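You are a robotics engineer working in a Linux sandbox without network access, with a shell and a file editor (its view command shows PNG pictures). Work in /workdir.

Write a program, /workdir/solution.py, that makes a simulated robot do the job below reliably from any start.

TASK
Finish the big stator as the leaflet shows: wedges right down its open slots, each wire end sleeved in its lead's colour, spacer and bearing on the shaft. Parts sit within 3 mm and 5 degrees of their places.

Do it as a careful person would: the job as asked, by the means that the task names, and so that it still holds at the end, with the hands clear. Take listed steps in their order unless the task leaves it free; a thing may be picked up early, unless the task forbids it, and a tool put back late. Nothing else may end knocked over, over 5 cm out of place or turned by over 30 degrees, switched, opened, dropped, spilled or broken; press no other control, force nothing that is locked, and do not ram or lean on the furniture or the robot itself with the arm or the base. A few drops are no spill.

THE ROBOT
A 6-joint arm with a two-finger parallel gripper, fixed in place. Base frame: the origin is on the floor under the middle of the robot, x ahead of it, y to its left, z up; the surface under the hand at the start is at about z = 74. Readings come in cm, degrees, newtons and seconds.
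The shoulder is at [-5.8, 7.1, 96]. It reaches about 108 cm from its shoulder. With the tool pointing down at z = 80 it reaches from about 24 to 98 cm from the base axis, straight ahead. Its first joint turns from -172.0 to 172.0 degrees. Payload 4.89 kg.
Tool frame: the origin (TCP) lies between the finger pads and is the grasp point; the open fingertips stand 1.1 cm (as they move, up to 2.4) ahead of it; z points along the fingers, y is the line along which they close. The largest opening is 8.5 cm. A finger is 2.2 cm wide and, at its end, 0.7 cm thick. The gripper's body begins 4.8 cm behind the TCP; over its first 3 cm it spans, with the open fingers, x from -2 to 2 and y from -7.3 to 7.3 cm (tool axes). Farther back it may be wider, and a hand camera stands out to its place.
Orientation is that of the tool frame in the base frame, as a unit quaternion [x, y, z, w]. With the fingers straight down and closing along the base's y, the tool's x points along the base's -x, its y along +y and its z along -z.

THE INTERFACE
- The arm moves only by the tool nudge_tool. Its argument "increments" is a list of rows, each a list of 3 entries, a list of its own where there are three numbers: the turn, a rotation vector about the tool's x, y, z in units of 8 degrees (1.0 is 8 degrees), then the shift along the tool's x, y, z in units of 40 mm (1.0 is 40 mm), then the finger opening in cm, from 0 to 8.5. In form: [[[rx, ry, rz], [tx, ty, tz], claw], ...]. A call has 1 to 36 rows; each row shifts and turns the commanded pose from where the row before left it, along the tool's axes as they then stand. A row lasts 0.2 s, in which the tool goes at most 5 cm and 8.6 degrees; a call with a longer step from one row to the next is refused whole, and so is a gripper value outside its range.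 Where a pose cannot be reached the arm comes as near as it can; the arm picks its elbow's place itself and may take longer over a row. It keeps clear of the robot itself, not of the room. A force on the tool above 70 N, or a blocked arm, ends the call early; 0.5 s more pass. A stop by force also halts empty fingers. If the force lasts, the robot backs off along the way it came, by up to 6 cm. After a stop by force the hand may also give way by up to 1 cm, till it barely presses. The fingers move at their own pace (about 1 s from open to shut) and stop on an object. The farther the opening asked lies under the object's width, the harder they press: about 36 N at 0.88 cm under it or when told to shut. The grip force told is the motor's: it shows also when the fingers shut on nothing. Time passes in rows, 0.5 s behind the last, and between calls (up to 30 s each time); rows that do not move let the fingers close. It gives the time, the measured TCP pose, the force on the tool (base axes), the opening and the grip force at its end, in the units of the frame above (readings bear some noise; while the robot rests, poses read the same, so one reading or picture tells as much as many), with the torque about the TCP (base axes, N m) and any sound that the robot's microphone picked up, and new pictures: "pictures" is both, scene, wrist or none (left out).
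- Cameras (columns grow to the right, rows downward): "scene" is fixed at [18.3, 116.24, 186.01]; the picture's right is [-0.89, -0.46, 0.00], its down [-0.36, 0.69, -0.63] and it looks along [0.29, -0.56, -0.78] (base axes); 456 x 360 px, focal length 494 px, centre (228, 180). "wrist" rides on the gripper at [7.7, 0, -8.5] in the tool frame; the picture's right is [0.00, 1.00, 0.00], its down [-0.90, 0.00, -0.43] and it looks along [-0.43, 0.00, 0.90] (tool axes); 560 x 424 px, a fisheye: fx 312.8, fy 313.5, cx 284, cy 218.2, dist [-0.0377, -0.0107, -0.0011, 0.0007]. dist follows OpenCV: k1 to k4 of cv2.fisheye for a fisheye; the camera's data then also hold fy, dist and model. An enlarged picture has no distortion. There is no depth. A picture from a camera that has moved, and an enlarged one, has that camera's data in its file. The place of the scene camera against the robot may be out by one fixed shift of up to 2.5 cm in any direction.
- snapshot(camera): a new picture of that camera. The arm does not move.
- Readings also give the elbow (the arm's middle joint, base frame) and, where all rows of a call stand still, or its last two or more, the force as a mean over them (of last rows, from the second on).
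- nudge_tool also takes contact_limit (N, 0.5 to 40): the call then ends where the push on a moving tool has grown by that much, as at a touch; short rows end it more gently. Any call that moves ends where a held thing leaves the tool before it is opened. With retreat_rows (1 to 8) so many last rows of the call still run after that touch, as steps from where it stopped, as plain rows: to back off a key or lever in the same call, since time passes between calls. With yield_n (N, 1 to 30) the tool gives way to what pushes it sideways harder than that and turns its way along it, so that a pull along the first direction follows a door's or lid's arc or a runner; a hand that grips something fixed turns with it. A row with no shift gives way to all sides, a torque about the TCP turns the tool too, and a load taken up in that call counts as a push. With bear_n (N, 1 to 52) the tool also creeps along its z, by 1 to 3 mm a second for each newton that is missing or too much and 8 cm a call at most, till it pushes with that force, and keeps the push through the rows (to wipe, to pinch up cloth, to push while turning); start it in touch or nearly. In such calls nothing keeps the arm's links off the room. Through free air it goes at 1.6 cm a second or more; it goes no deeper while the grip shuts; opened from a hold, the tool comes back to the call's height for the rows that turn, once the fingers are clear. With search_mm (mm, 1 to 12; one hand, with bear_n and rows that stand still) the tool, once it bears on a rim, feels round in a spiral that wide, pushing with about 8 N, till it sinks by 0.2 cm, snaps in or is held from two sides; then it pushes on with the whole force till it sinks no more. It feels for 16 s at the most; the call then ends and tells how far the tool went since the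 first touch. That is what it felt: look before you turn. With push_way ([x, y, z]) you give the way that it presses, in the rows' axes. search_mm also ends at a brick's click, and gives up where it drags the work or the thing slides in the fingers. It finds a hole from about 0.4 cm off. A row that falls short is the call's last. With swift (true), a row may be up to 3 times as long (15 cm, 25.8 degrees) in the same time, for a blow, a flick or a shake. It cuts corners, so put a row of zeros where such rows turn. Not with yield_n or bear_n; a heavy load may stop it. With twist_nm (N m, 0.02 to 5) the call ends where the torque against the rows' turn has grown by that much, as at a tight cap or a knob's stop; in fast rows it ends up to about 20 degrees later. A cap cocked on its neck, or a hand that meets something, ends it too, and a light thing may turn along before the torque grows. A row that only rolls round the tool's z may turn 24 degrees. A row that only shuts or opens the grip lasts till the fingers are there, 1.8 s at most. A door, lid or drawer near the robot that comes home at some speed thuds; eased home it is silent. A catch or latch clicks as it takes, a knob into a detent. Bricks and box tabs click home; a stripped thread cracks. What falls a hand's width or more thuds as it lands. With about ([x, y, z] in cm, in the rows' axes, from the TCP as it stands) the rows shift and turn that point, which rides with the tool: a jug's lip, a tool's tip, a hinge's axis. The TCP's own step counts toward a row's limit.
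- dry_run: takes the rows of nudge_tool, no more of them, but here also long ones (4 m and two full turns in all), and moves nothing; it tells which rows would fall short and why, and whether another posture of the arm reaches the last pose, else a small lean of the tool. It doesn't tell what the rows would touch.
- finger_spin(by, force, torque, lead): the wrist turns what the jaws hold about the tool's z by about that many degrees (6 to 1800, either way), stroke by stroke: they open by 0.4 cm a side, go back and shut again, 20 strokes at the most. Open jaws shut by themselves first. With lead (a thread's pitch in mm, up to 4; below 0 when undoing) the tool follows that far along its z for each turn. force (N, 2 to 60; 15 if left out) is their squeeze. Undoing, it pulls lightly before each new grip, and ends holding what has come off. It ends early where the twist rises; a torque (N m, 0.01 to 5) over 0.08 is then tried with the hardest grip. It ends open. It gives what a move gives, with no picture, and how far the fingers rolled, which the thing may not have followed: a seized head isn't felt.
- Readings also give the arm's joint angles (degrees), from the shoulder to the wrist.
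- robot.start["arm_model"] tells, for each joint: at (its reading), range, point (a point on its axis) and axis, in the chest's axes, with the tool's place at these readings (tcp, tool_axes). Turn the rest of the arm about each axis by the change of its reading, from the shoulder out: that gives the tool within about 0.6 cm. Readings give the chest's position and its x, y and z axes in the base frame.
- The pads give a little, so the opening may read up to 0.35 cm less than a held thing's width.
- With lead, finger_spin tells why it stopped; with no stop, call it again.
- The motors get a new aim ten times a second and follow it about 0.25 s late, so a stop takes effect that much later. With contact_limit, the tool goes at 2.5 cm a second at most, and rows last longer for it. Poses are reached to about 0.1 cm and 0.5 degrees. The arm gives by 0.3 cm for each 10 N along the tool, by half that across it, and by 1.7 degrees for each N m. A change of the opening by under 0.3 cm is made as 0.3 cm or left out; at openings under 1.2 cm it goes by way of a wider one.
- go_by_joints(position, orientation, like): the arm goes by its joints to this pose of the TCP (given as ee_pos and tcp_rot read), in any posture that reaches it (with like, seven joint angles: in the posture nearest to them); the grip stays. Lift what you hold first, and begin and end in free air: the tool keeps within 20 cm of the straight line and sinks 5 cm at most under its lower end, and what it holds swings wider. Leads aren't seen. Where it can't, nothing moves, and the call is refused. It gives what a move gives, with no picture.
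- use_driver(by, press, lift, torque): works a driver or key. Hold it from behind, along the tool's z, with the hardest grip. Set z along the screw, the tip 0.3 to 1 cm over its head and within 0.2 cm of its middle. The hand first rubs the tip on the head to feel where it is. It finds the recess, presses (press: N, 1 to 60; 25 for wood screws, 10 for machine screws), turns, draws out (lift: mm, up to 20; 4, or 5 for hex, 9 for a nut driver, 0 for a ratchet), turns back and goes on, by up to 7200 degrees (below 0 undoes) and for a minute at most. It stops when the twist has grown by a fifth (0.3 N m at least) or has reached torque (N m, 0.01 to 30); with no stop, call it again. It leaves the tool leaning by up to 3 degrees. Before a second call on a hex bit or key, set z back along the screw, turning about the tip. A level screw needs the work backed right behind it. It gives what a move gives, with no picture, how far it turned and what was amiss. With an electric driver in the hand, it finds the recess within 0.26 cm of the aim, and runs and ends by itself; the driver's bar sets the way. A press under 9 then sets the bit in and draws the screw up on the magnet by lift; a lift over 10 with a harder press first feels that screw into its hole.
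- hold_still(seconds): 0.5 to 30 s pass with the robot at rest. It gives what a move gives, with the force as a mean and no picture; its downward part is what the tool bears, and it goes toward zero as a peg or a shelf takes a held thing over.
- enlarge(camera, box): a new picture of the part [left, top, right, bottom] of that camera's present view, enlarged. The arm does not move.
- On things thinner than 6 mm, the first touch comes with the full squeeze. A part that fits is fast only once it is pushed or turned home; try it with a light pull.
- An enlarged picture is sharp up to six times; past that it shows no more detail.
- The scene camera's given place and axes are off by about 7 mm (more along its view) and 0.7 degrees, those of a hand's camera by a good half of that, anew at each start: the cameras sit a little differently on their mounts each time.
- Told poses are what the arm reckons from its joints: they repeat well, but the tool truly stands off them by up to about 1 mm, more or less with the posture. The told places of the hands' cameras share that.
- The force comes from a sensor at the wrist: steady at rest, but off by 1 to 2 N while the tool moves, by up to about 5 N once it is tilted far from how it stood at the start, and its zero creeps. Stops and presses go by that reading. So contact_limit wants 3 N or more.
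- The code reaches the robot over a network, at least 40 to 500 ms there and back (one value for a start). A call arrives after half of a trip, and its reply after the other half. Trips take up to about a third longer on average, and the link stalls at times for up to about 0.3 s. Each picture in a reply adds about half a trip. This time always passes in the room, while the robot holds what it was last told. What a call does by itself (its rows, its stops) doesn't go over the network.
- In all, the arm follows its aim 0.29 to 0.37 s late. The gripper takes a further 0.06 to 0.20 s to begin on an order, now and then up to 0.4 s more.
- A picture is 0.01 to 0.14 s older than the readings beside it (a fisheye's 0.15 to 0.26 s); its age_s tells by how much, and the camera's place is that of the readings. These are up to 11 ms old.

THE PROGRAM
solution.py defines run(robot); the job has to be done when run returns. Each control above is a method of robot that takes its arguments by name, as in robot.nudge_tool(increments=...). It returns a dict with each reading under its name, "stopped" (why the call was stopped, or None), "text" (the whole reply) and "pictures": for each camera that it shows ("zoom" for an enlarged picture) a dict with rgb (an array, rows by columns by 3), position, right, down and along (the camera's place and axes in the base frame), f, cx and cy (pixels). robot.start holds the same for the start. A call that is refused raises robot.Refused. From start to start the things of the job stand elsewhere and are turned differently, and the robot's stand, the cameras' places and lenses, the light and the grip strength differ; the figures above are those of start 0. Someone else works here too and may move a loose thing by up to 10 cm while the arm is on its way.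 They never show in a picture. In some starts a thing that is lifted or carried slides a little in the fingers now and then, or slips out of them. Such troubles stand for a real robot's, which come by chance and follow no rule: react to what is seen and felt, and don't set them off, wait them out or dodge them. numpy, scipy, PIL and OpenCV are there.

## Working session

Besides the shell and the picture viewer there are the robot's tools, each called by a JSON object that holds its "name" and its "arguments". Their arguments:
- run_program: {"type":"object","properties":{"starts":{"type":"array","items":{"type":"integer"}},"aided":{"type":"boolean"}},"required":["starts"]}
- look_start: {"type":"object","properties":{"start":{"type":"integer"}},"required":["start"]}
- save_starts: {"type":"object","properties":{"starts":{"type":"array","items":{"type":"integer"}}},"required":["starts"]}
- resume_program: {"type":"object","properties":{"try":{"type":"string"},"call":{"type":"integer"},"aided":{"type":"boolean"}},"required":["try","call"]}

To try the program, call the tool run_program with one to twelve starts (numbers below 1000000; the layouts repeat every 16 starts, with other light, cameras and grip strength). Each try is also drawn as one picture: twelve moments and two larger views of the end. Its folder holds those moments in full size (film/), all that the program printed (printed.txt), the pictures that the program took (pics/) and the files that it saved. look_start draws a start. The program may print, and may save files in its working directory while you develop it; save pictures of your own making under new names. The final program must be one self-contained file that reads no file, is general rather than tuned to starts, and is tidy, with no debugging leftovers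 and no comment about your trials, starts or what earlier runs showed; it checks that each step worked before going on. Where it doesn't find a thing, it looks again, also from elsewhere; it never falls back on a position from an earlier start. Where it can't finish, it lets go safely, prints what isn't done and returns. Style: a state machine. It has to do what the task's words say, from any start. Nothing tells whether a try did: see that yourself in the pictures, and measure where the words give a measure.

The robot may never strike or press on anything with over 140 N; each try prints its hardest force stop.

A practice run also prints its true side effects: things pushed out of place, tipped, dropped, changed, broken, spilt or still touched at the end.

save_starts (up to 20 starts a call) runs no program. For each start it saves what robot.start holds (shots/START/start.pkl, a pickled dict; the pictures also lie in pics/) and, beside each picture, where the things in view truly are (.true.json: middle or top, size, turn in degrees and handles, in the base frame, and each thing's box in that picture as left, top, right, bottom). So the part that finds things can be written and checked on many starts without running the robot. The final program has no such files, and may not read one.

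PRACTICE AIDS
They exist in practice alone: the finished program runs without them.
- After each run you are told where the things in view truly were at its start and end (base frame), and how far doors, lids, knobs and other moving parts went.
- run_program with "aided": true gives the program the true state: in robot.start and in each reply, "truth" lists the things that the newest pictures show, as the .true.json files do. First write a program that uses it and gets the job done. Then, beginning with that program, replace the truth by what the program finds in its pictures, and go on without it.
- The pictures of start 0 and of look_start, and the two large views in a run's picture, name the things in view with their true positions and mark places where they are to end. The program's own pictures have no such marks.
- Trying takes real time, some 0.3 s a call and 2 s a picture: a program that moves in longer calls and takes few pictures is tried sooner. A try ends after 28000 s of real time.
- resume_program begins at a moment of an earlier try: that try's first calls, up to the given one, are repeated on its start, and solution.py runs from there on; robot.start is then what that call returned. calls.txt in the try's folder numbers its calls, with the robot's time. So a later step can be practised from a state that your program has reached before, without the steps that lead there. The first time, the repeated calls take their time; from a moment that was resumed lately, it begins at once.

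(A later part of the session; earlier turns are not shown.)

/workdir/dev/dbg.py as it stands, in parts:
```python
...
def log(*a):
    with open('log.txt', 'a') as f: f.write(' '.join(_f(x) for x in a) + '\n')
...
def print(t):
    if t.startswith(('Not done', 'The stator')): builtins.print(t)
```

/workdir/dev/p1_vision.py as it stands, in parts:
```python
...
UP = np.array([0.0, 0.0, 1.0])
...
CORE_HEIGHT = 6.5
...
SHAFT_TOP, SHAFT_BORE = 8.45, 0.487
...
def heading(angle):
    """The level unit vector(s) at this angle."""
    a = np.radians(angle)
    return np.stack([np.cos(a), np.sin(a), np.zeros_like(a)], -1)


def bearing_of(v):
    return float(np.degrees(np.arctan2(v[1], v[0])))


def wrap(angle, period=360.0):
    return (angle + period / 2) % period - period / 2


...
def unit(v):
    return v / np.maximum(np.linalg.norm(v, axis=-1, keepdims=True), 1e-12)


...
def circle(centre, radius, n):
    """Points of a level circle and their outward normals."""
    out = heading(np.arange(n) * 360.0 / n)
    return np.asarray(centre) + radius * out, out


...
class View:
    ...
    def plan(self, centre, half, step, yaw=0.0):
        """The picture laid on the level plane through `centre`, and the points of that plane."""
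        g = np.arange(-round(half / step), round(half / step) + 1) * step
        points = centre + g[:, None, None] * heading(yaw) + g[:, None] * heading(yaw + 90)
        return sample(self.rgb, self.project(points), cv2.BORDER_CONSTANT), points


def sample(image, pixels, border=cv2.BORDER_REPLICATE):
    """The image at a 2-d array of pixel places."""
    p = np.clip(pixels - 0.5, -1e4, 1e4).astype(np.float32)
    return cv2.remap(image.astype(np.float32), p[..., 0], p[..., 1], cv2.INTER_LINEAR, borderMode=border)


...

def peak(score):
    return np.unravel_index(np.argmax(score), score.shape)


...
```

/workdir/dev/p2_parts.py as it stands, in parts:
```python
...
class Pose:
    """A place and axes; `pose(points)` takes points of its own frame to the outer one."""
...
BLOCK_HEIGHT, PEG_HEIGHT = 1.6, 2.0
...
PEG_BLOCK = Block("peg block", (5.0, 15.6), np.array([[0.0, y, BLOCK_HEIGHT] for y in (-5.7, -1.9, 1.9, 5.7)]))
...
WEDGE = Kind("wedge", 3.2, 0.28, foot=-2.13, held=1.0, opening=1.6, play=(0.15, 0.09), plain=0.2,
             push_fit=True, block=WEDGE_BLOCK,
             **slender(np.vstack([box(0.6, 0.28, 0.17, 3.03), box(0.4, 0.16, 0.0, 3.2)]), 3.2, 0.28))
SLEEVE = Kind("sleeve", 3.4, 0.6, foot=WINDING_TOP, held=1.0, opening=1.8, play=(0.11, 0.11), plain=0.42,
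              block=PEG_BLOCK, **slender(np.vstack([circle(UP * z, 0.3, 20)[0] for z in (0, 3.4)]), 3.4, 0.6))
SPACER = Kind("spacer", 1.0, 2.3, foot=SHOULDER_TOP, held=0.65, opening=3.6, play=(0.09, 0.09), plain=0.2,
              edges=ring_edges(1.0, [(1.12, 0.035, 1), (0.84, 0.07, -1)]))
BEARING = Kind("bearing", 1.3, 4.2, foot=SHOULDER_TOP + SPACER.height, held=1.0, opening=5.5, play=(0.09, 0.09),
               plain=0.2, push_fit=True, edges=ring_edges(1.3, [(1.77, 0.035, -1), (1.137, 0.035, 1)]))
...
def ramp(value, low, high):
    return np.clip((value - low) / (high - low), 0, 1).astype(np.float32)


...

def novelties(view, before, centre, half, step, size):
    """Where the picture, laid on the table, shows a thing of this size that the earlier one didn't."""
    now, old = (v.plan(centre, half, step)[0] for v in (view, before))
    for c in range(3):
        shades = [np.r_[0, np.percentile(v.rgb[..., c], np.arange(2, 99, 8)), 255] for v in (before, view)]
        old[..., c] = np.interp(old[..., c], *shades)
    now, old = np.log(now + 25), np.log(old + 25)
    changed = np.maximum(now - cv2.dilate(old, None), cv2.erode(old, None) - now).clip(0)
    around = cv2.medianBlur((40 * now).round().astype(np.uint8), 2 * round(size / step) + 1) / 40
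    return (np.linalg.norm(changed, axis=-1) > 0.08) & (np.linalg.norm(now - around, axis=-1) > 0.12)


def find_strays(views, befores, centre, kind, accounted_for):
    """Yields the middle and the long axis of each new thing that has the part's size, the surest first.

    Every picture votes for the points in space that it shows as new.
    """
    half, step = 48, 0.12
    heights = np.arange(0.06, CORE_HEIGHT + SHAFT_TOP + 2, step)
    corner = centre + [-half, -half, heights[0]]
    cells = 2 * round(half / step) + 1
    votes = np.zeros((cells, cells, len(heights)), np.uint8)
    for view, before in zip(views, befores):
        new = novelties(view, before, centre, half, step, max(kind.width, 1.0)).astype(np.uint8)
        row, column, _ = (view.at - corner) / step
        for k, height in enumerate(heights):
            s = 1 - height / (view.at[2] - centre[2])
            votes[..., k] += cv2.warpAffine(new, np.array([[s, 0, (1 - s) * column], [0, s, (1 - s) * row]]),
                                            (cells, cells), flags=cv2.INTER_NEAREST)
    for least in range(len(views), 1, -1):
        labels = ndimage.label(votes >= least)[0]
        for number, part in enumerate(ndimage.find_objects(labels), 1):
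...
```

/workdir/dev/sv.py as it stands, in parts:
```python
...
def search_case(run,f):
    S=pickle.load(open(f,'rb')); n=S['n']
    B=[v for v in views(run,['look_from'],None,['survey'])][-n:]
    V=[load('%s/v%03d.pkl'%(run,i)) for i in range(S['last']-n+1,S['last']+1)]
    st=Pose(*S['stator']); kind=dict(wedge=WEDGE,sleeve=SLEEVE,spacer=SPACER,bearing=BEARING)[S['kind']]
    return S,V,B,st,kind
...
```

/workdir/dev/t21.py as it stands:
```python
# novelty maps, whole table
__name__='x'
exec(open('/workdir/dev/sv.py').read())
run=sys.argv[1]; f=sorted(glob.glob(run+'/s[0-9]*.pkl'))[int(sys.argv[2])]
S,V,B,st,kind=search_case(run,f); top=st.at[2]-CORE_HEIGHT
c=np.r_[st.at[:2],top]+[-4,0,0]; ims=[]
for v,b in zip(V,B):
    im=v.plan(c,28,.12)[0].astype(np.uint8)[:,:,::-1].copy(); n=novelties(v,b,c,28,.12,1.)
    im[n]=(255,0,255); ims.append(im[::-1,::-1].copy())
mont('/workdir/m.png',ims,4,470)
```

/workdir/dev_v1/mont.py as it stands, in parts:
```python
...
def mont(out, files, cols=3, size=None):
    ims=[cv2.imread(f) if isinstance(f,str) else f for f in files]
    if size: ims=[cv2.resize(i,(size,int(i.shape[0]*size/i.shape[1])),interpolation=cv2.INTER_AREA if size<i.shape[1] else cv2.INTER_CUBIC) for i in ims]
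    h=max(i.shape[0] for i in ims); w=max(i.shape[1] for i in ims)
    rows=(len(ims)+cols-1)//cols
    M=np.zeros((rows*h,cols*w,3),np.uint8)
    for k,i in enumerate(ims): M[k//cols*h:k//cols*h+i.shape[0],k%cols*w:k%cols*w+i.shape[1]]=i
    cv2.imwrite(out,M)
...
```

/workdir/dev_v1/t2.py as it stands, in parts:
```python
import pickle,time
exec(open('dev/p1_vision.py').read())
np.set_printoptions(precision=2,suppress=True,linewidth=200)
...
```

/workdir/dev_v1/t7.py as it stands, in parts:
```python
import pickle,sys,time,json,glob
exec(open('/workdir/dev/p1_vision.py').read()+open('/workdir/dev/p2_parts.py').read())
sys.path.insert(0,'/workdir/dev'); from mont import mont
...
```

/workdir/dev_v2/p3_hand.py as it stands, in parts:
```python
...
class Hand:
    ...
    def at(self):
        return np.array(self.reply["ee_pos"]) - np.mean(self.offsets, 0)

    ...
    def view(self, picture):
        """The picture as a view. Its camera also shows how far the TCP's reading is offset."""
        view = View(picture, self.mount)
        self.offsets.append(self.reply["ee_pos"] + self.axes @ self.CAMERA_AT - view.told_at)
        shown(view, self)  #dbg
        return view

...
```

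View /workdir/m.png

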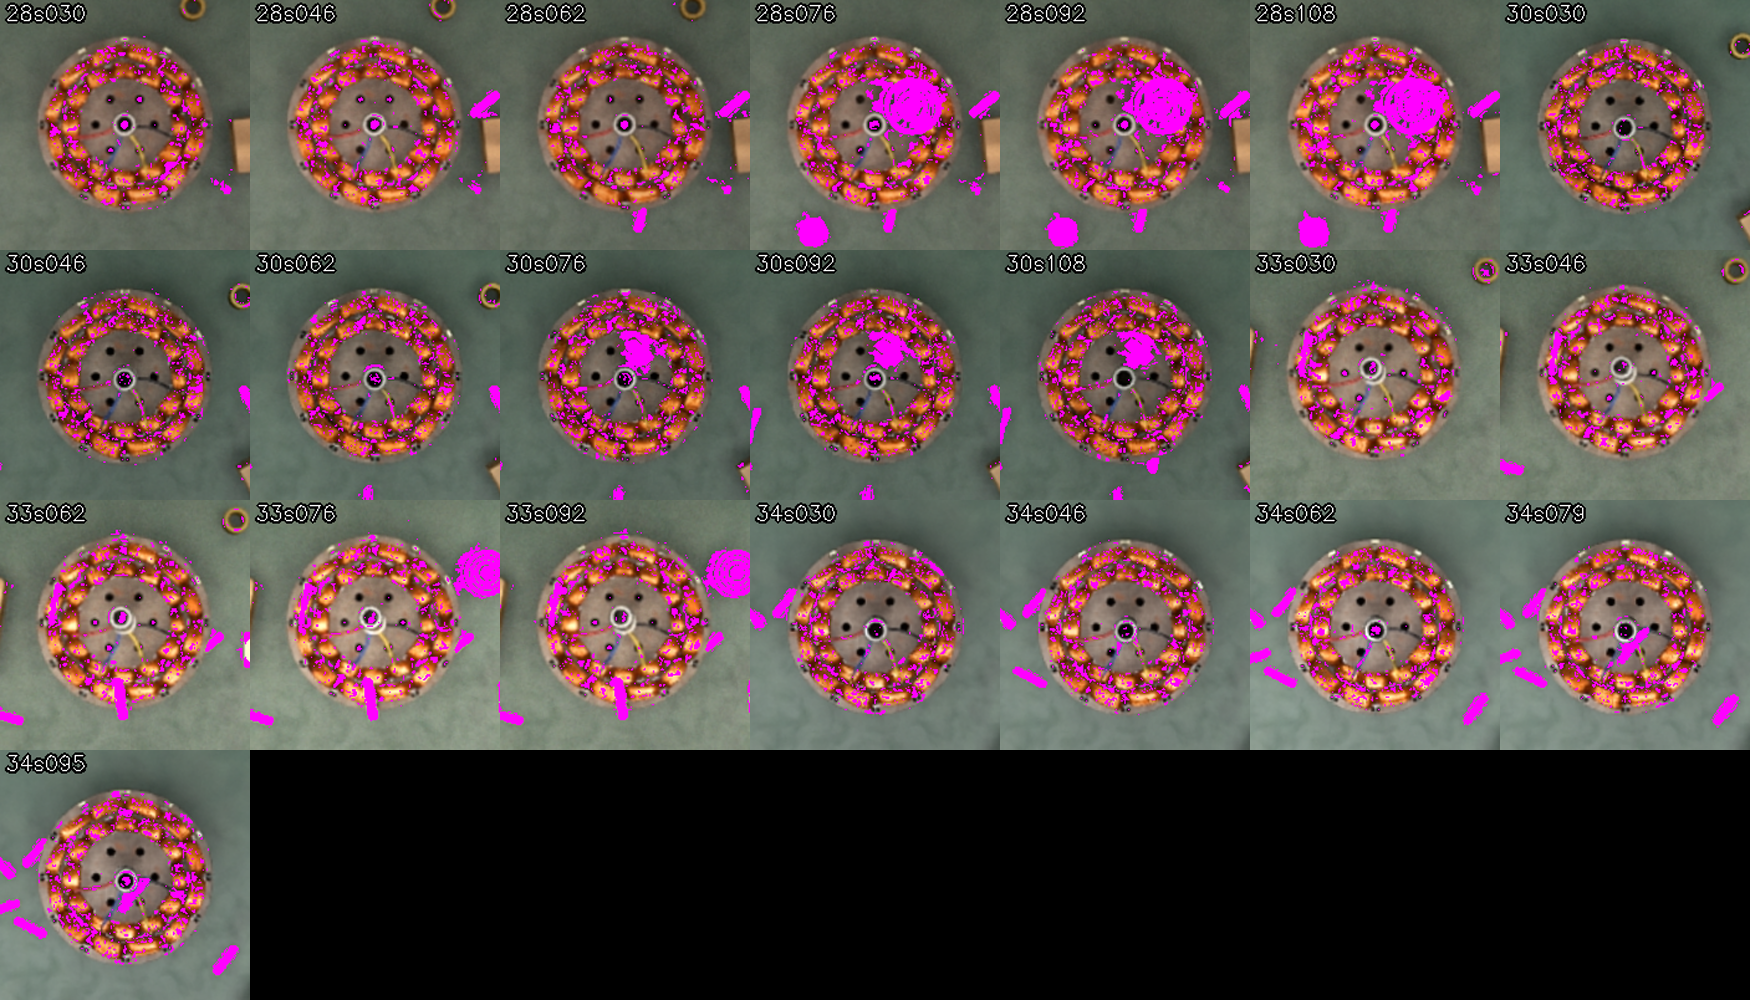

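```bash
cd /workdir && cat > dev/t23.py <<'EOF'
__name__='x'
exec(open('/workdir/dev/sv.py').read())
ims=[]
for run,i in (('runs/025_start33',1),('runs/025_start34',-1)):
    f=sorted(glob.glob(run+'/s[0-9]*.pkl'))[i]
    S,V,B,st,kind=search_case(run,f)
    for k in (7,2):
        v,b=V[k],B[k]
        c=st.at+UP*.7
        n,o=(x.plan(c,8,.04)[0][::-1,::-1,::-1] for x in (v,b))
        g=np.median((n+5)/(o+5),(0,1)); print(g)
        ims+= [o.astype(np.uint8),n.astype(np.uint8),np.clip(128+3*(n-o*g),0,255).astype(np.uint8)]
mont('/workdir/m.png',ims,6,320)
EOF
python3 dev/t23.py
```

```text
[0.89 0.89 0.9 ]
[1. 1. 1.]
[1.06 1.06 1.06]
[1.04 1.03 1.03]
```

View /workdir/m.png

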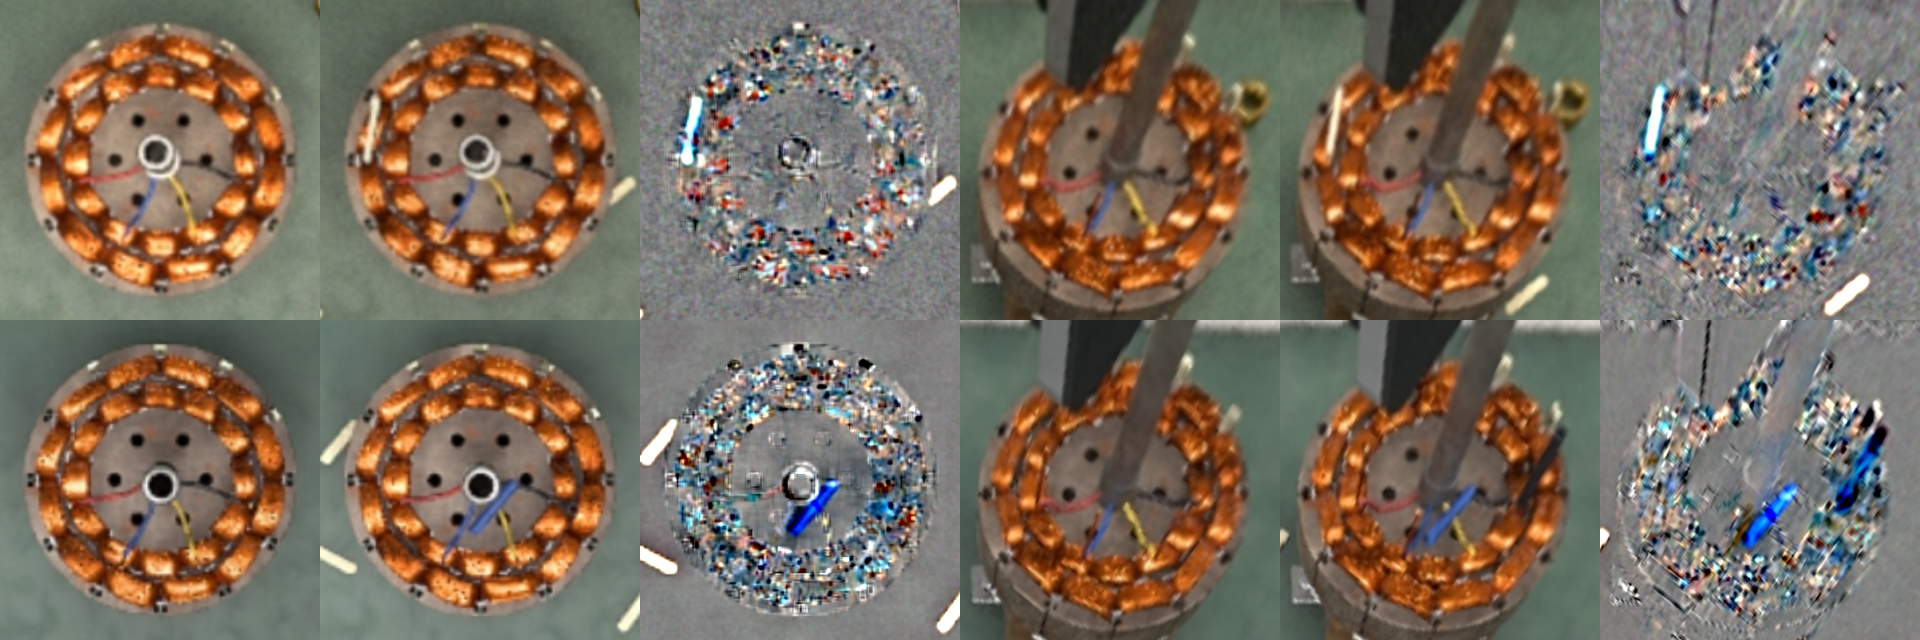

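```bash
cd /workdir && python3 - <<'EOF'
p='dev/p2_parts.py'; s=open(p).read()
old=s[s.index('def novelties'):s.index('def find_strays')]
new='''def local_median(image, reach):
    return cv2.medianBlur((40 * image).round().astype(np.uint8), 2 * round(reach) + 1) / 40


def novelties(view, before, centre, half, step, size):
    """Where the picture, laid on the table, shows a thing of this size that the earlier one didn't."""
    now, old = (cv2.GaussianBlur(v.plan(centre, half, step)[0], None, 0.8) for v in (view, before))
    gain = np.median((view.rgb + 5.0) / (before.rgb + 5.0), (0, 1))
    now, old = np.log(now + 25), np.log(np.minimum(old * gain, 255) + 25)
    change = np.linalg.norm(now - old, axis=-1)
    glitter = local_median(5 * change, size / step) / 5
    stands_out = np.linalg.norm(now - local_median(now, size / step), axis=-1)
    return (change > 0.1 + 2.0 * glitter) & (stands_out > 0.1)


'''
s=s.replace(old,new); open(p,'w').write(s)
EOF
python3 dev/t21.py runs/025_start33 -1
```

```text
(no output)
```

View /workdir/m.png

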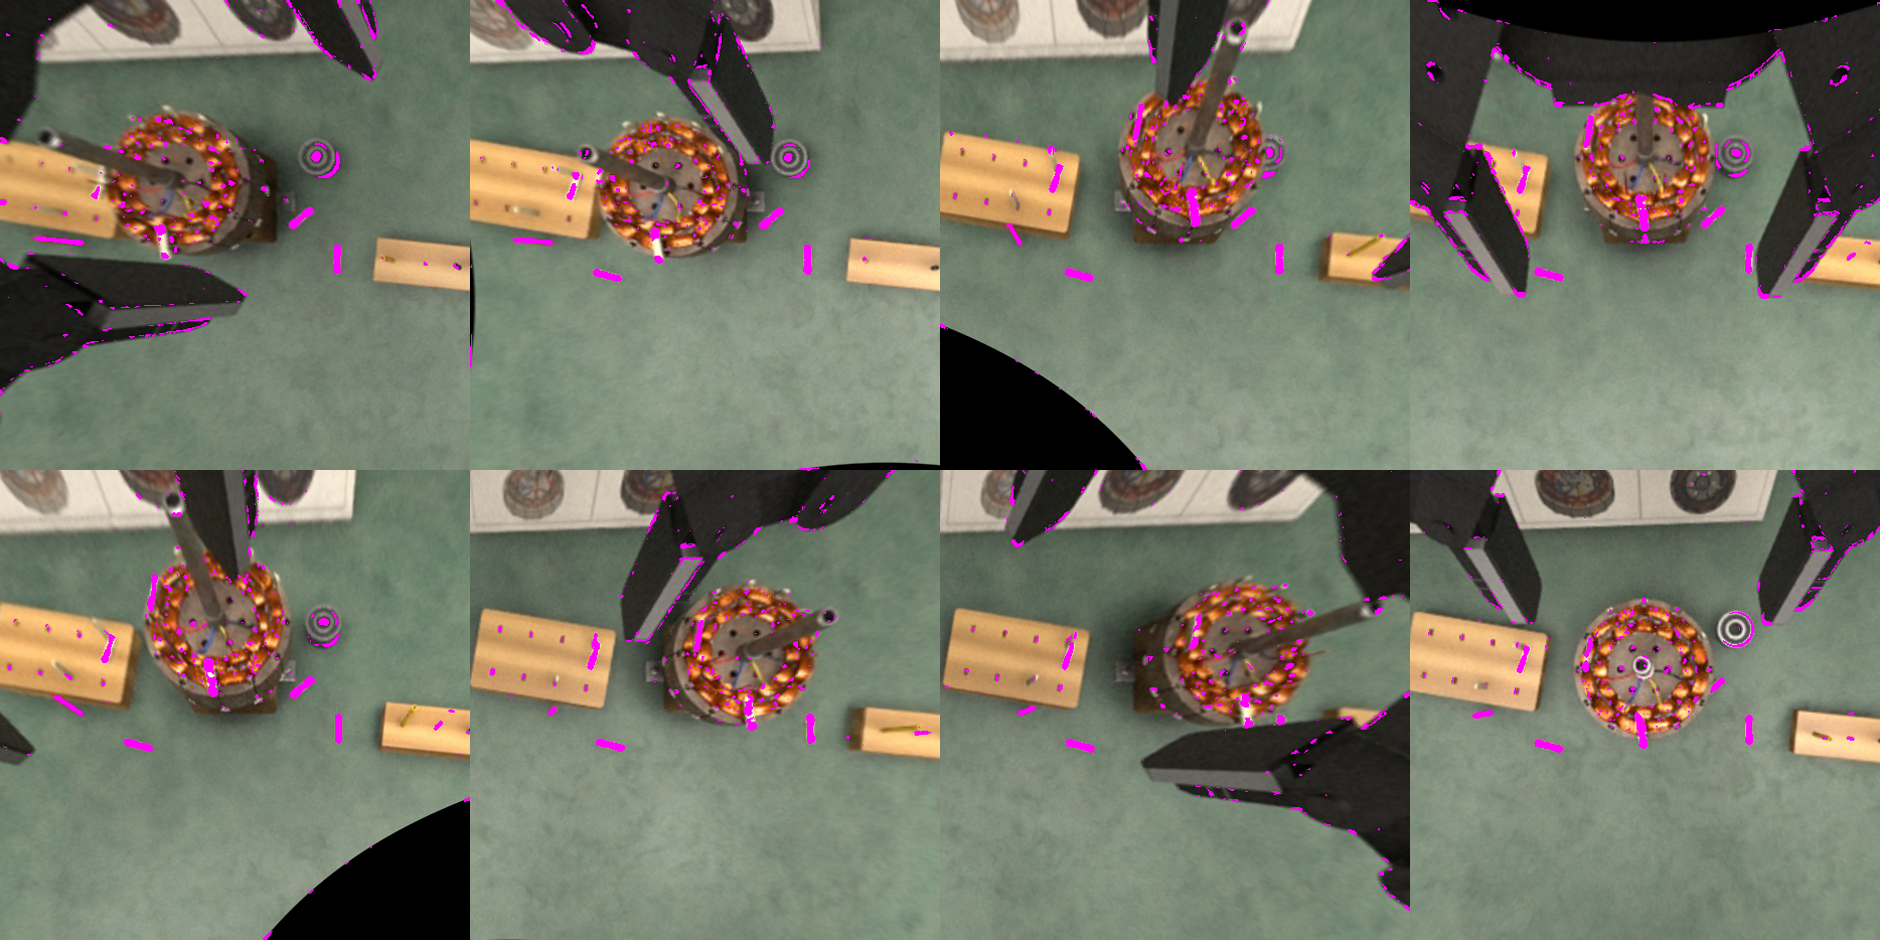

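```bash
cd /workdir && python3 - <<'EOF'
p='dev/p2_parts.py'; s=open(p).read()
old=s[s.index('def local_median'):s.index('def find_strays')]
new='''def novelties(view, before, centre, half, step, size):
    """Where the picture, laid on the table, shows a thing of this size that the earlier one didn't."""
    gain = np.median((view.rgb + 5.0) / (before.rgb + 5.0), (0, 1)).astype(np.float32)
    now = np.log(view.plan(centre, half, step)[0] + 25)
    old = np.log(np.minimum(before.plan(centre, half, step)[0] * gain, 255) + 25)
    grain = cv2.GaussianBlur(np.linalg.norm(old - cv2.GaussianBlur(old, None, 2), axis=-1), None, 2)
    change = np.linalg.norm(cv2.GaussianBlur(now - old, None, 0.8), axis=-1)
    around = cv2.medianBlur((40 * now).round().astype(np.uint8), 2 * round(size / step) + 1) / 40
    return (change > 0.08 + 2.0 * grain) & (np.linalg.norm(now - around, axis=-1) > 0.1)


'''
s=s.replace(old,new); s=s.replace("max(kind.width, 1.0)","max(kind.width, 1.5)"); open(p,'w').write(s)
EOF
sed -i 's/,.12,1.)/,.12,1.5)/' dev/t21.py; python3 dev/t21.py runs/025_start33 -1
```

```text
(no output)
```

View /workdir/m.png

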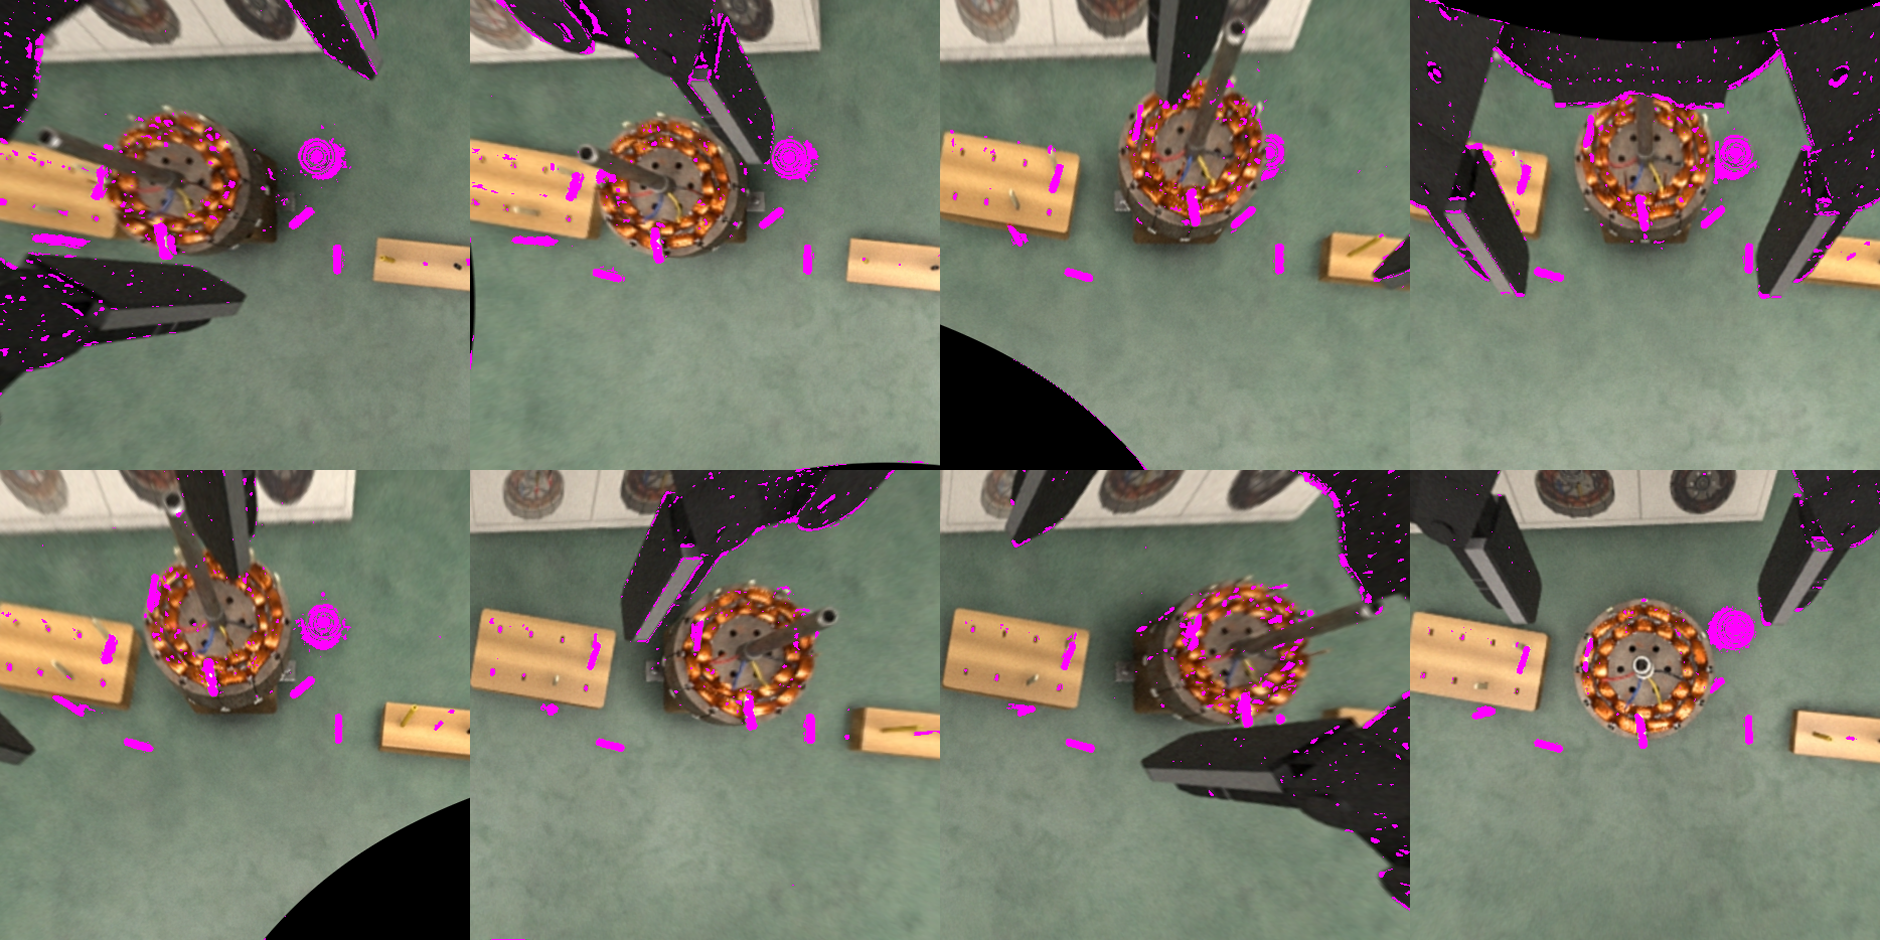

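```bash
cd /workdir && cat > dev/t24.py <<'EOF'
__name__='x'
exec(open('/workdir/dev/sv.py').read())
K=dict(wedge=WEDGE,sleeve=SLEEVE,spacer=SPACER,bearing=BEARING)
def holder(S):
    P=[(K[k],a) for k,a in S['parts']]
    return lambda points: np.any([(np.linalg.norm((points - at)[:, :2], axis=1) < kind.radius + 0.25) & (abs(points[:, 2] - at[2] - kind.height / 2) < kind.height / 2 + 0.6 * kind.radius + 0.3) for kind, at in P]+[np.zeros(len(points),bool)], 0)
if len(sys.argv)>1 and sys.argv[0].endswith('t24.py'):
  for run in sorted(glob.glob('/workdir/runs/025_start*')):
    for f in [sorted(glob.glob(run+'/s[0-9]*.pkl'))[int(i)] for i in sys.argv[1].split(',')]:
        S,V,B,st,kind=search_case(run,f); top=st.at[2]-CORE_HEIGHT; h=holder(S)
        T=[t for t in S['truth'] if not h(np.array([t['centre']],float))[0] and ('wedge' in t['name'] or 'sleeve' in t['name'])]
        t0=time.time(); C=list(find_strays(V,B,np.r_[st.at[:2],top],WEDGE,h)); print(f[-16:],'%.1fs'%(time.time()-t0))
        seen=set(); false=[]
        for i,(m,a) in enumerate(C):
            d=[np.linalg.norm(m-t['centre']) for t in T]; j=int(np.argmin(d))
            if d[j]>1.2: false.append((i,m.round(1).tolist())); continue
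            if j in seen: continue
            seen.add(j); t=T[j]; print('  %2d'%i,t['name'][:13].ljust(13),t['centre'],'tilt',t['tilt'],'err',m-t['centre'],'tilt %.0f'%np.degrees(np.arccos(abs(a[2]))),'dyaw %.0f'%wrap(bearing_of(a)-t['yaw'],90))
        for j,t in enumerate(T):
            if j not in seen: print('  MISS',t['name'],t['centre'],t['tilt'],t['n'])
        print('  false',false[:6],len(false))
EOF
python3 dev/t24.py -1
```

```text
start28/s108.pkl 16.4s
   0 slot wedge    [63.7, 27.4, 75.6] tilt 0 err [-0.11 -0.1   0.6 ] tilt 5 dyaw -26
   1 slot wedge    [60.9, 35.0, 74.1] tilt 90 err [-0.08 -0.08  0.41] tilt 88 dyaw 0
   3 black sleeve  [69.1, 49.5, 75.7] tilt 0 err [ 0.01 -0.06  0.15] tilt 2 dyaw -6
   4 slot wedge    [55.7, 36.6, 75.6] tilt 0 err [ 0.01 -0.05  0.18] tilt 4 dyaw -34
   5 slot wedge    [59.0, 65.7, 75.7] tilt 90 err [-0.49 -0.42 -0.4 ] tilt 53 dyaw -19
   7 yellow sleeve [62.4, 50.8, 75.7] tilt 0 err [ 0.02 -0.04  0.21] tilt 4 dyaw -36
   9 red sleeve    [67.9, 40.9, 82.9] tilt 0 err [-0.08 -0.17  0.33] tilt 2 dyaw -33
  MISS slot wedge [71.4, 26.0, 74.1] 90 8
  MISS blue sleeve [72.1, 19.8, 74.3] 90 8
  MISS slot wedge [88.0, 46.8, 74.3] 90 6
  false [(10, [66.9, 33.5, 87.1]), (11, [73.2, 31.9, 76.0]), (12, [87.5, 45.8, 74.9]), (13, [56.3, 40.2, 81.2]), (14, [56.3, 41.6, 82.7]), (15, [56.4, 33.3, 82.1])] 130
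start30/s108.pkl 15.4s
   1 slot wedge    [55.3, 50.0, 74.1] tilt 90 err [-0.2  -0.08  0.47] tilt 89 dyaw 1
   2 yellow sleeve [57.0, 33.8, 74.3] tilt 90 err [-0.55  0.02  0.04] tilt 88 dyaw 1
   3 blue sleeve   [59.6, 48.2, 74.3] tilt 90 err [-0.15 -0.01  0.06] tilt 90 dyaw 0
   4 black sleeve  [59.5, 19.2, 77.3] tilt 0 err [-0.09 -0.12 -0.12] tilt 1 dyaw -10
   5 slot wedge    [64.0, 52.5, 74.1] tilt 90 err [-0.09 -0.19  0.32] tilt 90 dyaw 0
   6 slot wedge    [66.6, 16.4, 74.1] tilt 90 err [-0.09 -0.    0.25] tilt 88 dyaw 35
   7 slot wedge    [52.3, 37.3, 74.3] tilt 90 err [-0.16 -0.09  0.23] tilt 90 dyaw 0
   9 red sleeve    [57.4, 21.4, 77.3] tilt 0 err [-0.09 -0.06 -0.12] tilt 1 dyaw 5
  11 slot wedge    [61.9, 24.5, 74.1] tilt 90 err [-0.11  0.06  0.35] tilt 88 dyaw -1
  MISS slot wedge [61.3, 30.3, 74.3] 90 4
  false [(0, [50.4, 16.2, 74.5]), (14, [51.1, 14.7, 81.7]), (15, [52.8, 17.1, 79.6]), (16, [53.0, 29.8, 86.3]), (17, [54.8, 59.7, 75.2]), (18, [56.0, 24.7, 81.7])] 95
start33/s092.pkl 16.0s
   0 slot wedge    [68.6, 26.8, 81.4] tilt 90 err [-0.05 -0.14  0.16] tilt 88 dyaw -28
   1 slot wedge    [75.8, 40.2, 75.7] tilt 90 err [-0.12 -0.03  0.17] tilt 86 dyaw 43
   2 slot wedge    [65.7, 37.9, 74.1] tilt 90 err [-0.03 -0.05  0.62] tilt 88 dyaw -1
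   3 slot wedge    [67.6, 14.2, 74.1] tilt 90 err [ 0.05 -0.06  0.33] tilt 89 dyaw 23
  MISS slot wedge [75.9, 31.8, 81.6] 90 8
  MISS slot wedge [72.5, 18.5, 74.1] 90 8
  MISS red sleeve [69.6, 44.9, 75.7] 0 8
  MISS blue sleeve [66.8, -2.3, 77.3] 0 8
  false [(7, [61.6, 4.4, 86.4]), (8, [66.3, -4.5, 75.9]), (9, [74.1, 51.8, 75.5]), (10, [79.4, 51.3, 76.0]), (11, [94.9, 25.6, 82.2]), (12, [62.5, 26.1, 89.0])] 168
start34/s095.pkl 17.7s
   0 blue sleeve   [68.1, 30.8, 80.8] tilt 90 err [-0.18  0.22  0.02] tilt 87 dyaw -3
   1 slot wedge    [61.4, 22.0, 74.1] tilt 90 err [ 0.02 -0.01  0.41] tilt 89 dyaw 1
   2 slot wedge    [66.4, 43.2, 74.1] tilt 90 err [-0.36  0.38  0.55] tilt 80 dyaw -6
   5 black sleeve  [68.3, 27.4, 82.9] tilt 0 err [-0.04  0.1   0.22] tilt 2 dyaw -10
   7 slot wedge    [71.7, 40.1, 74.1] tilt 90 err [-0.38  0.22  0.56] tilt 88 dyaw 2
  MISS slot wedge [70.5, 43.5, 74.1] 90 8
  MISS slot wedge [64.5, 40.6, 74.1] 90 8
  MISS slot wedge [69.6, 47.3, 74.1] 90 8
  MISS red sleeve [56.4, 37.6, 74.3] 90 8
  false [(8, [51.4, 5.2, 75.9]), (9, [53.1, 10.6, 76.5]), (10, [55.3, 13.6, 76.1]), (11, [64.4, 40.5, 82.1]), (12, [64.6, 25.5, 88.1]), (13, [65.2, 6.8, 84.4])] 121
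```

```bash
cd /workdir && cp -r dev dev_v3 && python3 - <<'EOF'
p='dev/p2_parts.py'; s=open(p).read()
old=s[s.index('def novelties'):]
new='''class Changes:
    """What pictures from several sides show as new against earlier ones from the same places."""

    HALF, STEP = 48, 0.12

    def __init__(self, views, befores, centre, size, known):
        """`size` is the width of the thing sought; `known` lists posts (foot, height, radius) to pass over."""
        self.views, self.corner = views, centre - [self.HALF, self.HALF, 0]
        self.maps = []
        for view, before in zip(views, befores):
            gain = np.median((view.rgb + 5.0) / (before.rgb + 5.0), (0, 1)).astype(np.float32)
            now = np.log(view.plan(centre, self.HALF, self.STEP)[0] + 25)
            old = np.log(np.minimum(before.plan(centre, self.HALF, self.STEP)[0] * gain, 255) + 25)
            glitter = blurred(np.linalg.norm(old - blurred(old, 2), axis=-1), 2)
            change = np.linalg.norm(blurred(now - old, 0.8), axis=-1) - 2 * glitter
            around = cv2.medianBlur((40 * now).round().astype(np.uint8), 2 * round(max(size, 1.5) / self.STEP) + 1)
            new = ramp(np.minimum(change, np.linalg.norm(now - around / 40, axis=-1)), 0.1, 0.25)
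            for foot, height, radius in known:
                rims = np.vstack([circle(foot + UP * z, radius + 0.1, 12)[0] for z in (0, height)])
                cv2.fillConvexPoly(new, cv2.convexHull(self.cells(view, rims).astype(np.int32)), 0)
            self.maps.append(blurred(new, size / 6 / self.STEP) - 0.7 * blurred(new, size / self.STEP))

    def cells(self, view, points):
        """Where the points lie in the view's map."""
        rays = points - view.at
        on_table = view.at + rays * (self.corner[2] - view.at[2]) / rays[..., 2:]
        return (on_table - self.corner)[..., 1::-1] / self.STEP + 0.5

    def votes(self, points):
        """How many pictures show each of a 2-d array of points as new."""
        return sum(sample(new, self.cells(view, points)) for view, new in zip(self.views, self.maps))

    def spots(self, size, count):
        """The places in space round which most is new."""
        step = 0.3
        across, heights = np.arange(0, 2 * self.HALF, step), np.arange(0.2, CORE_HEIGHT + SHAFT_TOP + 1, step)
        layer = self.corner + across[:, None, None] * heading(0) + across[:, None] * heading(90)
        votes = ndimage.gaussian_filter(np.stack([self.votes(layer + UP * z) for z in heights], -1), size / 2 / step)
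        tops = np.argwhere(votes == ndimage.maximum_filter(votes, 7))
        tops = tops[np.argsort(-votes[tuple(tops.T)])[:count]]
        return layer[tops[:, 0], tops[:, 1]] + UP * heights[tops[:, 2:]]

    def strays(self, kind):
        """The places where the part's shape fits what is new: (votes, middle, axis), the surest first."""
        random = np.random.default_rng(0)
        around = np.linspace(0, 2 * np.pi, 17)[:-1, None, None]
        found = []
        for middle in self.spots(kind.radius * 2, 20):
            axis = UP
            for spread in np.geomspace(1.5, 0.04, 10):
                chance = spread * random.normal(size=(2, 400, 3)) * (np.arange(400) > 0)[:, None]
                axes = unit(axis + chance[0])
                middles = middle + 0.3 * chance[1] + axes * chance[1, ::-1, :1] * (np.arange(400) > 0)[:, None] * 0.6
                if kind.block:
                    shape = np.linspace(-0.55, 0.55, 16)[:, None, None] * kind.height * axes
                else:
                    one = unit(np.cross(axes, [1, 0.3, 0.1]))
                    shape = 0.8 * kind.radius * (np.cos(around) * one + np.sin(around) * np.cross(axes, one))
                votes = self.votes(middles + shape).mean(0)
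                middle, axis = middles[votes.argmax()], axes[votes.argmax()]
            found.append((votes.max(), middle, axis))
        return sorted(found, key=lambda stray: -stray[0])
'''
s=s.replace(old,new); open(p,'w').write(s)
p='dev/p1_vision.py'; s=open(p).read()
s=s.replace('''def peak(score):''','''def blurred(image, sigma):
    return cv2.GaussianBlur(image, None, sigma)


def peak(score):''')
open(p,'w').write(s)
EOF
cat > dev/t24.py <<'EOF'
__name__='x'
exec(open('/workdir/dev/sv.py').read())
K=dict(wedge=WEDGE,sleeve=SLEEVE,spacer=SPACER,bearing=BEARING)
def known(S):
    k=[(a,K[n].height,K[n].radius) for n,a in S['parts']]
    b=Pose(*S['blocks']['peg block']); return k+[(b(s),PEG_HEIGHT,.1) for s in PEG_BLOCK.stands]
def holds(S,c): return any(np.linalg.norm(a+UP*K[n].height/2-c)<.6 for n,a in S['parts'])
if sys.argv[0].endswith('t24.py'):
  for run in sorted(glob.glob('/workdir/runs/025_start*')):
    for f in [sorted(glob.glob(run+'/s[0-9]*.pkl'))[int(i)] for i in sys.argv[1].split(',')]:
      S,V,B,st,kind=search_case(run,f); top=st.at[2]-CORE_HEIGHT
      for kind in [K[n] for n in sys.argv[2].split(',')]:
        names=('wedge','sleeve') if kind.block else (kind.name,)
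        A=[t for t in S['truth'] if not holds(S,np.array(t['centre']))]
        T=[t for t in A if any(n in t['name'] for n in names)]
        kn=known(S)+[(np.array(t['centre'])-UP*t['size'][2]/2,t['size'][2],t['size'][0]/2) for t in A if t not in T]
        t0=time.time(); C=Changes(V,B,np.r_[st.at[:2],top],kind.width if not kind.block else .6,kn).strays(kind); print(f[-16:],kind.name,'%.1fs'%(time.time()-t0))
        seen=set(); false=[]
        for i,(v,m,a) in enumerate(C):
            d=[np.linalg.norm(m-t['centre']) for t in T]+[9]; j=int(np.argmin(d))
            if d[j]>1.2: false.append('%.1f %s'%(v,m.round(1))); continue
            if j in seen: continue
            seen.add(j); t=T[j]; print('  %.1f'%v,t['name'][:13].ljust(13),t['centre'],'tilt',t['tilt'],'err',m-t['centre'],'tilt %.0f'%np.degrees(np.arccos(abs(a[2]))))
        for j,t in enumerate(T):
            if j not in seen: print('  MISS',t['name'],t['centre'],t['tilt'],t['n'])
        print('  false',*false[:4])
EOF
python3 dev/t24.py -1 wedge
```

```text
start28/s108.pkl wedge 4.8s
  5.4 black sleeve  [69.1, 49.5, 75.7] tilt 0 err [-0.06  0.    0.14] tilt 2
  4.6 slot wedge    [60.9, 35.0, 74.1] tilt 90 err [-0.   -0.09  0.1 ] tilt 83
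  4.2 yellow sleeve [62.4, 50.8, 75.7] tilt 0 err [-0.02 -0.    0.11] tilt 1
  4.0 slot wedge    [63.7, 27.4, 75.6] tilt 0 err [-0.12 -0.05  0.25] tilt 4
  3.9 blue sleeve   [72.1, 19.8, 74.3] tilt 90 err [0.13 0.01 0.  ] tilt 72
  3.9 slot wedge    [71.4, 26.0, 74.1] tilt 90 err [ 0.01 -0.1   0.25] tilt 77
  3.8 slot wedge    [55.7, 36.6, 75.6] tilt 0 err [-0.02 -0.11  0.33] tilt 5
  3.3 slot wedge    [59.0, 65.7, 75.7] tilt 90 err [-0.2   0.06  0.1 ] tilt 79
  3.2 red sleeve    [67.9, 40.9, 82.9] tilt 0 err [-0.07 -0.08  0.26] tilt 6
  3.0 slot wedge    [88.0, 46.8, 74.3] tilt 90 err [ 0.42 -0.47 -0.71] tilt 53
  false 2.7 [88.5 47.7 73.6] 1.6 [23.  43.3 89.6] 1.6 [27.1 43.3 89.6] 1.6 [21.9 43.3 89.6]
start30/s108.pkl wedge 4.8s
  5.0 black sleeve  [59.5, 19.2, 77.3] tilt 0 err [-0.08 -0.09 -0.07] tilt 1
  4.8 blue sleeve   [59.6, 48.2, 74.3] tilt 90 err [-0.04 -0.   -0.08] tilt 84
  4.6 slot wedge    [64.0, 52.5, 74.1] tilt 90 err [-0.09 -0.02  0.14] tilt 83
  4.4 slot wedge    [66.6, 16.4, 74.1] tilt 90 err [-0.12 -0.13  0.11] tilt 83
  4.4 red sleeve    [57.4, 21.4, 77.3] tilt 0 err [-0.08 -0.05 -0.19] tilt 2
  4.4 slot wedge    [55.3, 50.0, 74.1] tilt 90 err [-0.14  0.02  0.  ] tilt 81
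  4.1 slot wedge    [61.9, 24.5, 74.1] tilt 90 err [-0.01 -0.04  0.11] tilt 75
  4.0 yellow sleeve [57.0, 33.8, 74.3] tilt 90 err [-0.12 -0.06  0.11] tilt 86
  3.6 slot wedge    [52.3, 37.3, 74.3] tilt 90 err [-0.22 -0.04  0.27] tilt 85
  2.8 slot wedge    [61.3, 30.3, 74.3] tilt 90 err [-0.12  0.01  0.17] tilt 78
  false 2.5 [52.1 17.7 73.8] 2.0 [63.9 82.2 79.6] 2.0 [63.9 83.9 79.6] 1.6 [58.9 24.  81.8]
start33/s092.pkl wedge 5.0s
  4.9 red sleeve    [69.6, 44.9, 75.7] tilt 0 err [-0.03 -0.05 -0.22] tilt 4
  4.6 slot wedge    [67.6, 14.2, 74.1] tilt 90 err [ 0.05 -0.18  0.16] tilt 81
  4.4 slot wedge    [65.7, 37.9, 74.1] tilt 90 err [ 0.04 -0.01 -0.09] tilt 77
  4.2 slot wedge    [68.6, 26.8, 81.4] tilt 90 err [-0.09 -0.13  0.31] tilt 86
  3.8 slot wedge    [75.9, 31.8, 81.6] tilt 90 err [-0.09 -0.04  0.28] tilt 87
  3.7 slot wedge    [72.5, 18.5, 74.1] tilt 90 err [-0.14 -0.19  0.47] tilt 73
  3.7 slot wedge    [75.8, 40.2, 75.7] tilt 90 err [-0.59  0.21  0.14] tilt 57
  3.6 blue sleeve   [66.8, -2.3, 77.3] tilt 0 err [ 0.11 -0.19 -0.32] tilt 2
  false 2.1 [74.  51.8 75.4] 1.5 [27.1 33.3 88.7] 1.5 [33.5 33.3 88.7] 1.5 [27.9 33.3 88.7]
start34/s095.pkl wedge 5.1s
  4.8 red sleeve    [56.4, 37.6, 74.3] tilt 90 err [0.   0.1  0.04] tilt 89
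  4.7 blue sleeve   [68.1, 30.8, 80.8] tilt 90 err [-0.1   0.13  0.1 ] tilt 86
  4.7 slot wedge    [61.4, 22.0, 74.1] tilt 90 err [-0.03 -0.08  0.27] tilt 78
  4.7 slot wedge    [69.6, 47.3, 74.1] tilt 90 err [-0.06  0.1   0.27] tilt 71
  4.0 slot wedge    [66.4, 43.2, 74.1] tilt 90 err [-0.08 -0.01  0.1 ] tilt 85
  4.0 black sleeve  [68.3, 27.4, 82.9] tilt 0 err [-0.05  0.09  0.18] tilt 2
  3.9 slot wedge    [70.5, 43.5, 74.1] tilt 90 err [-0.04  0.21  0.63] tilt 69
  3.9 slot wedge    [64.5, 40.6, 74.1] tilt 90 err [-0.17  0.1   0.59] tilt 75
  3.2 slot wedge    [71.7, 40.1, 74.1] tilt 90 err [-0.    0.08  0.09] tilt 79
  false 1.9 [71.8 50.9 74.9] 1.7 [65.2 39.2 79.8] 1.6 [65.5 45.4 79.6]
```

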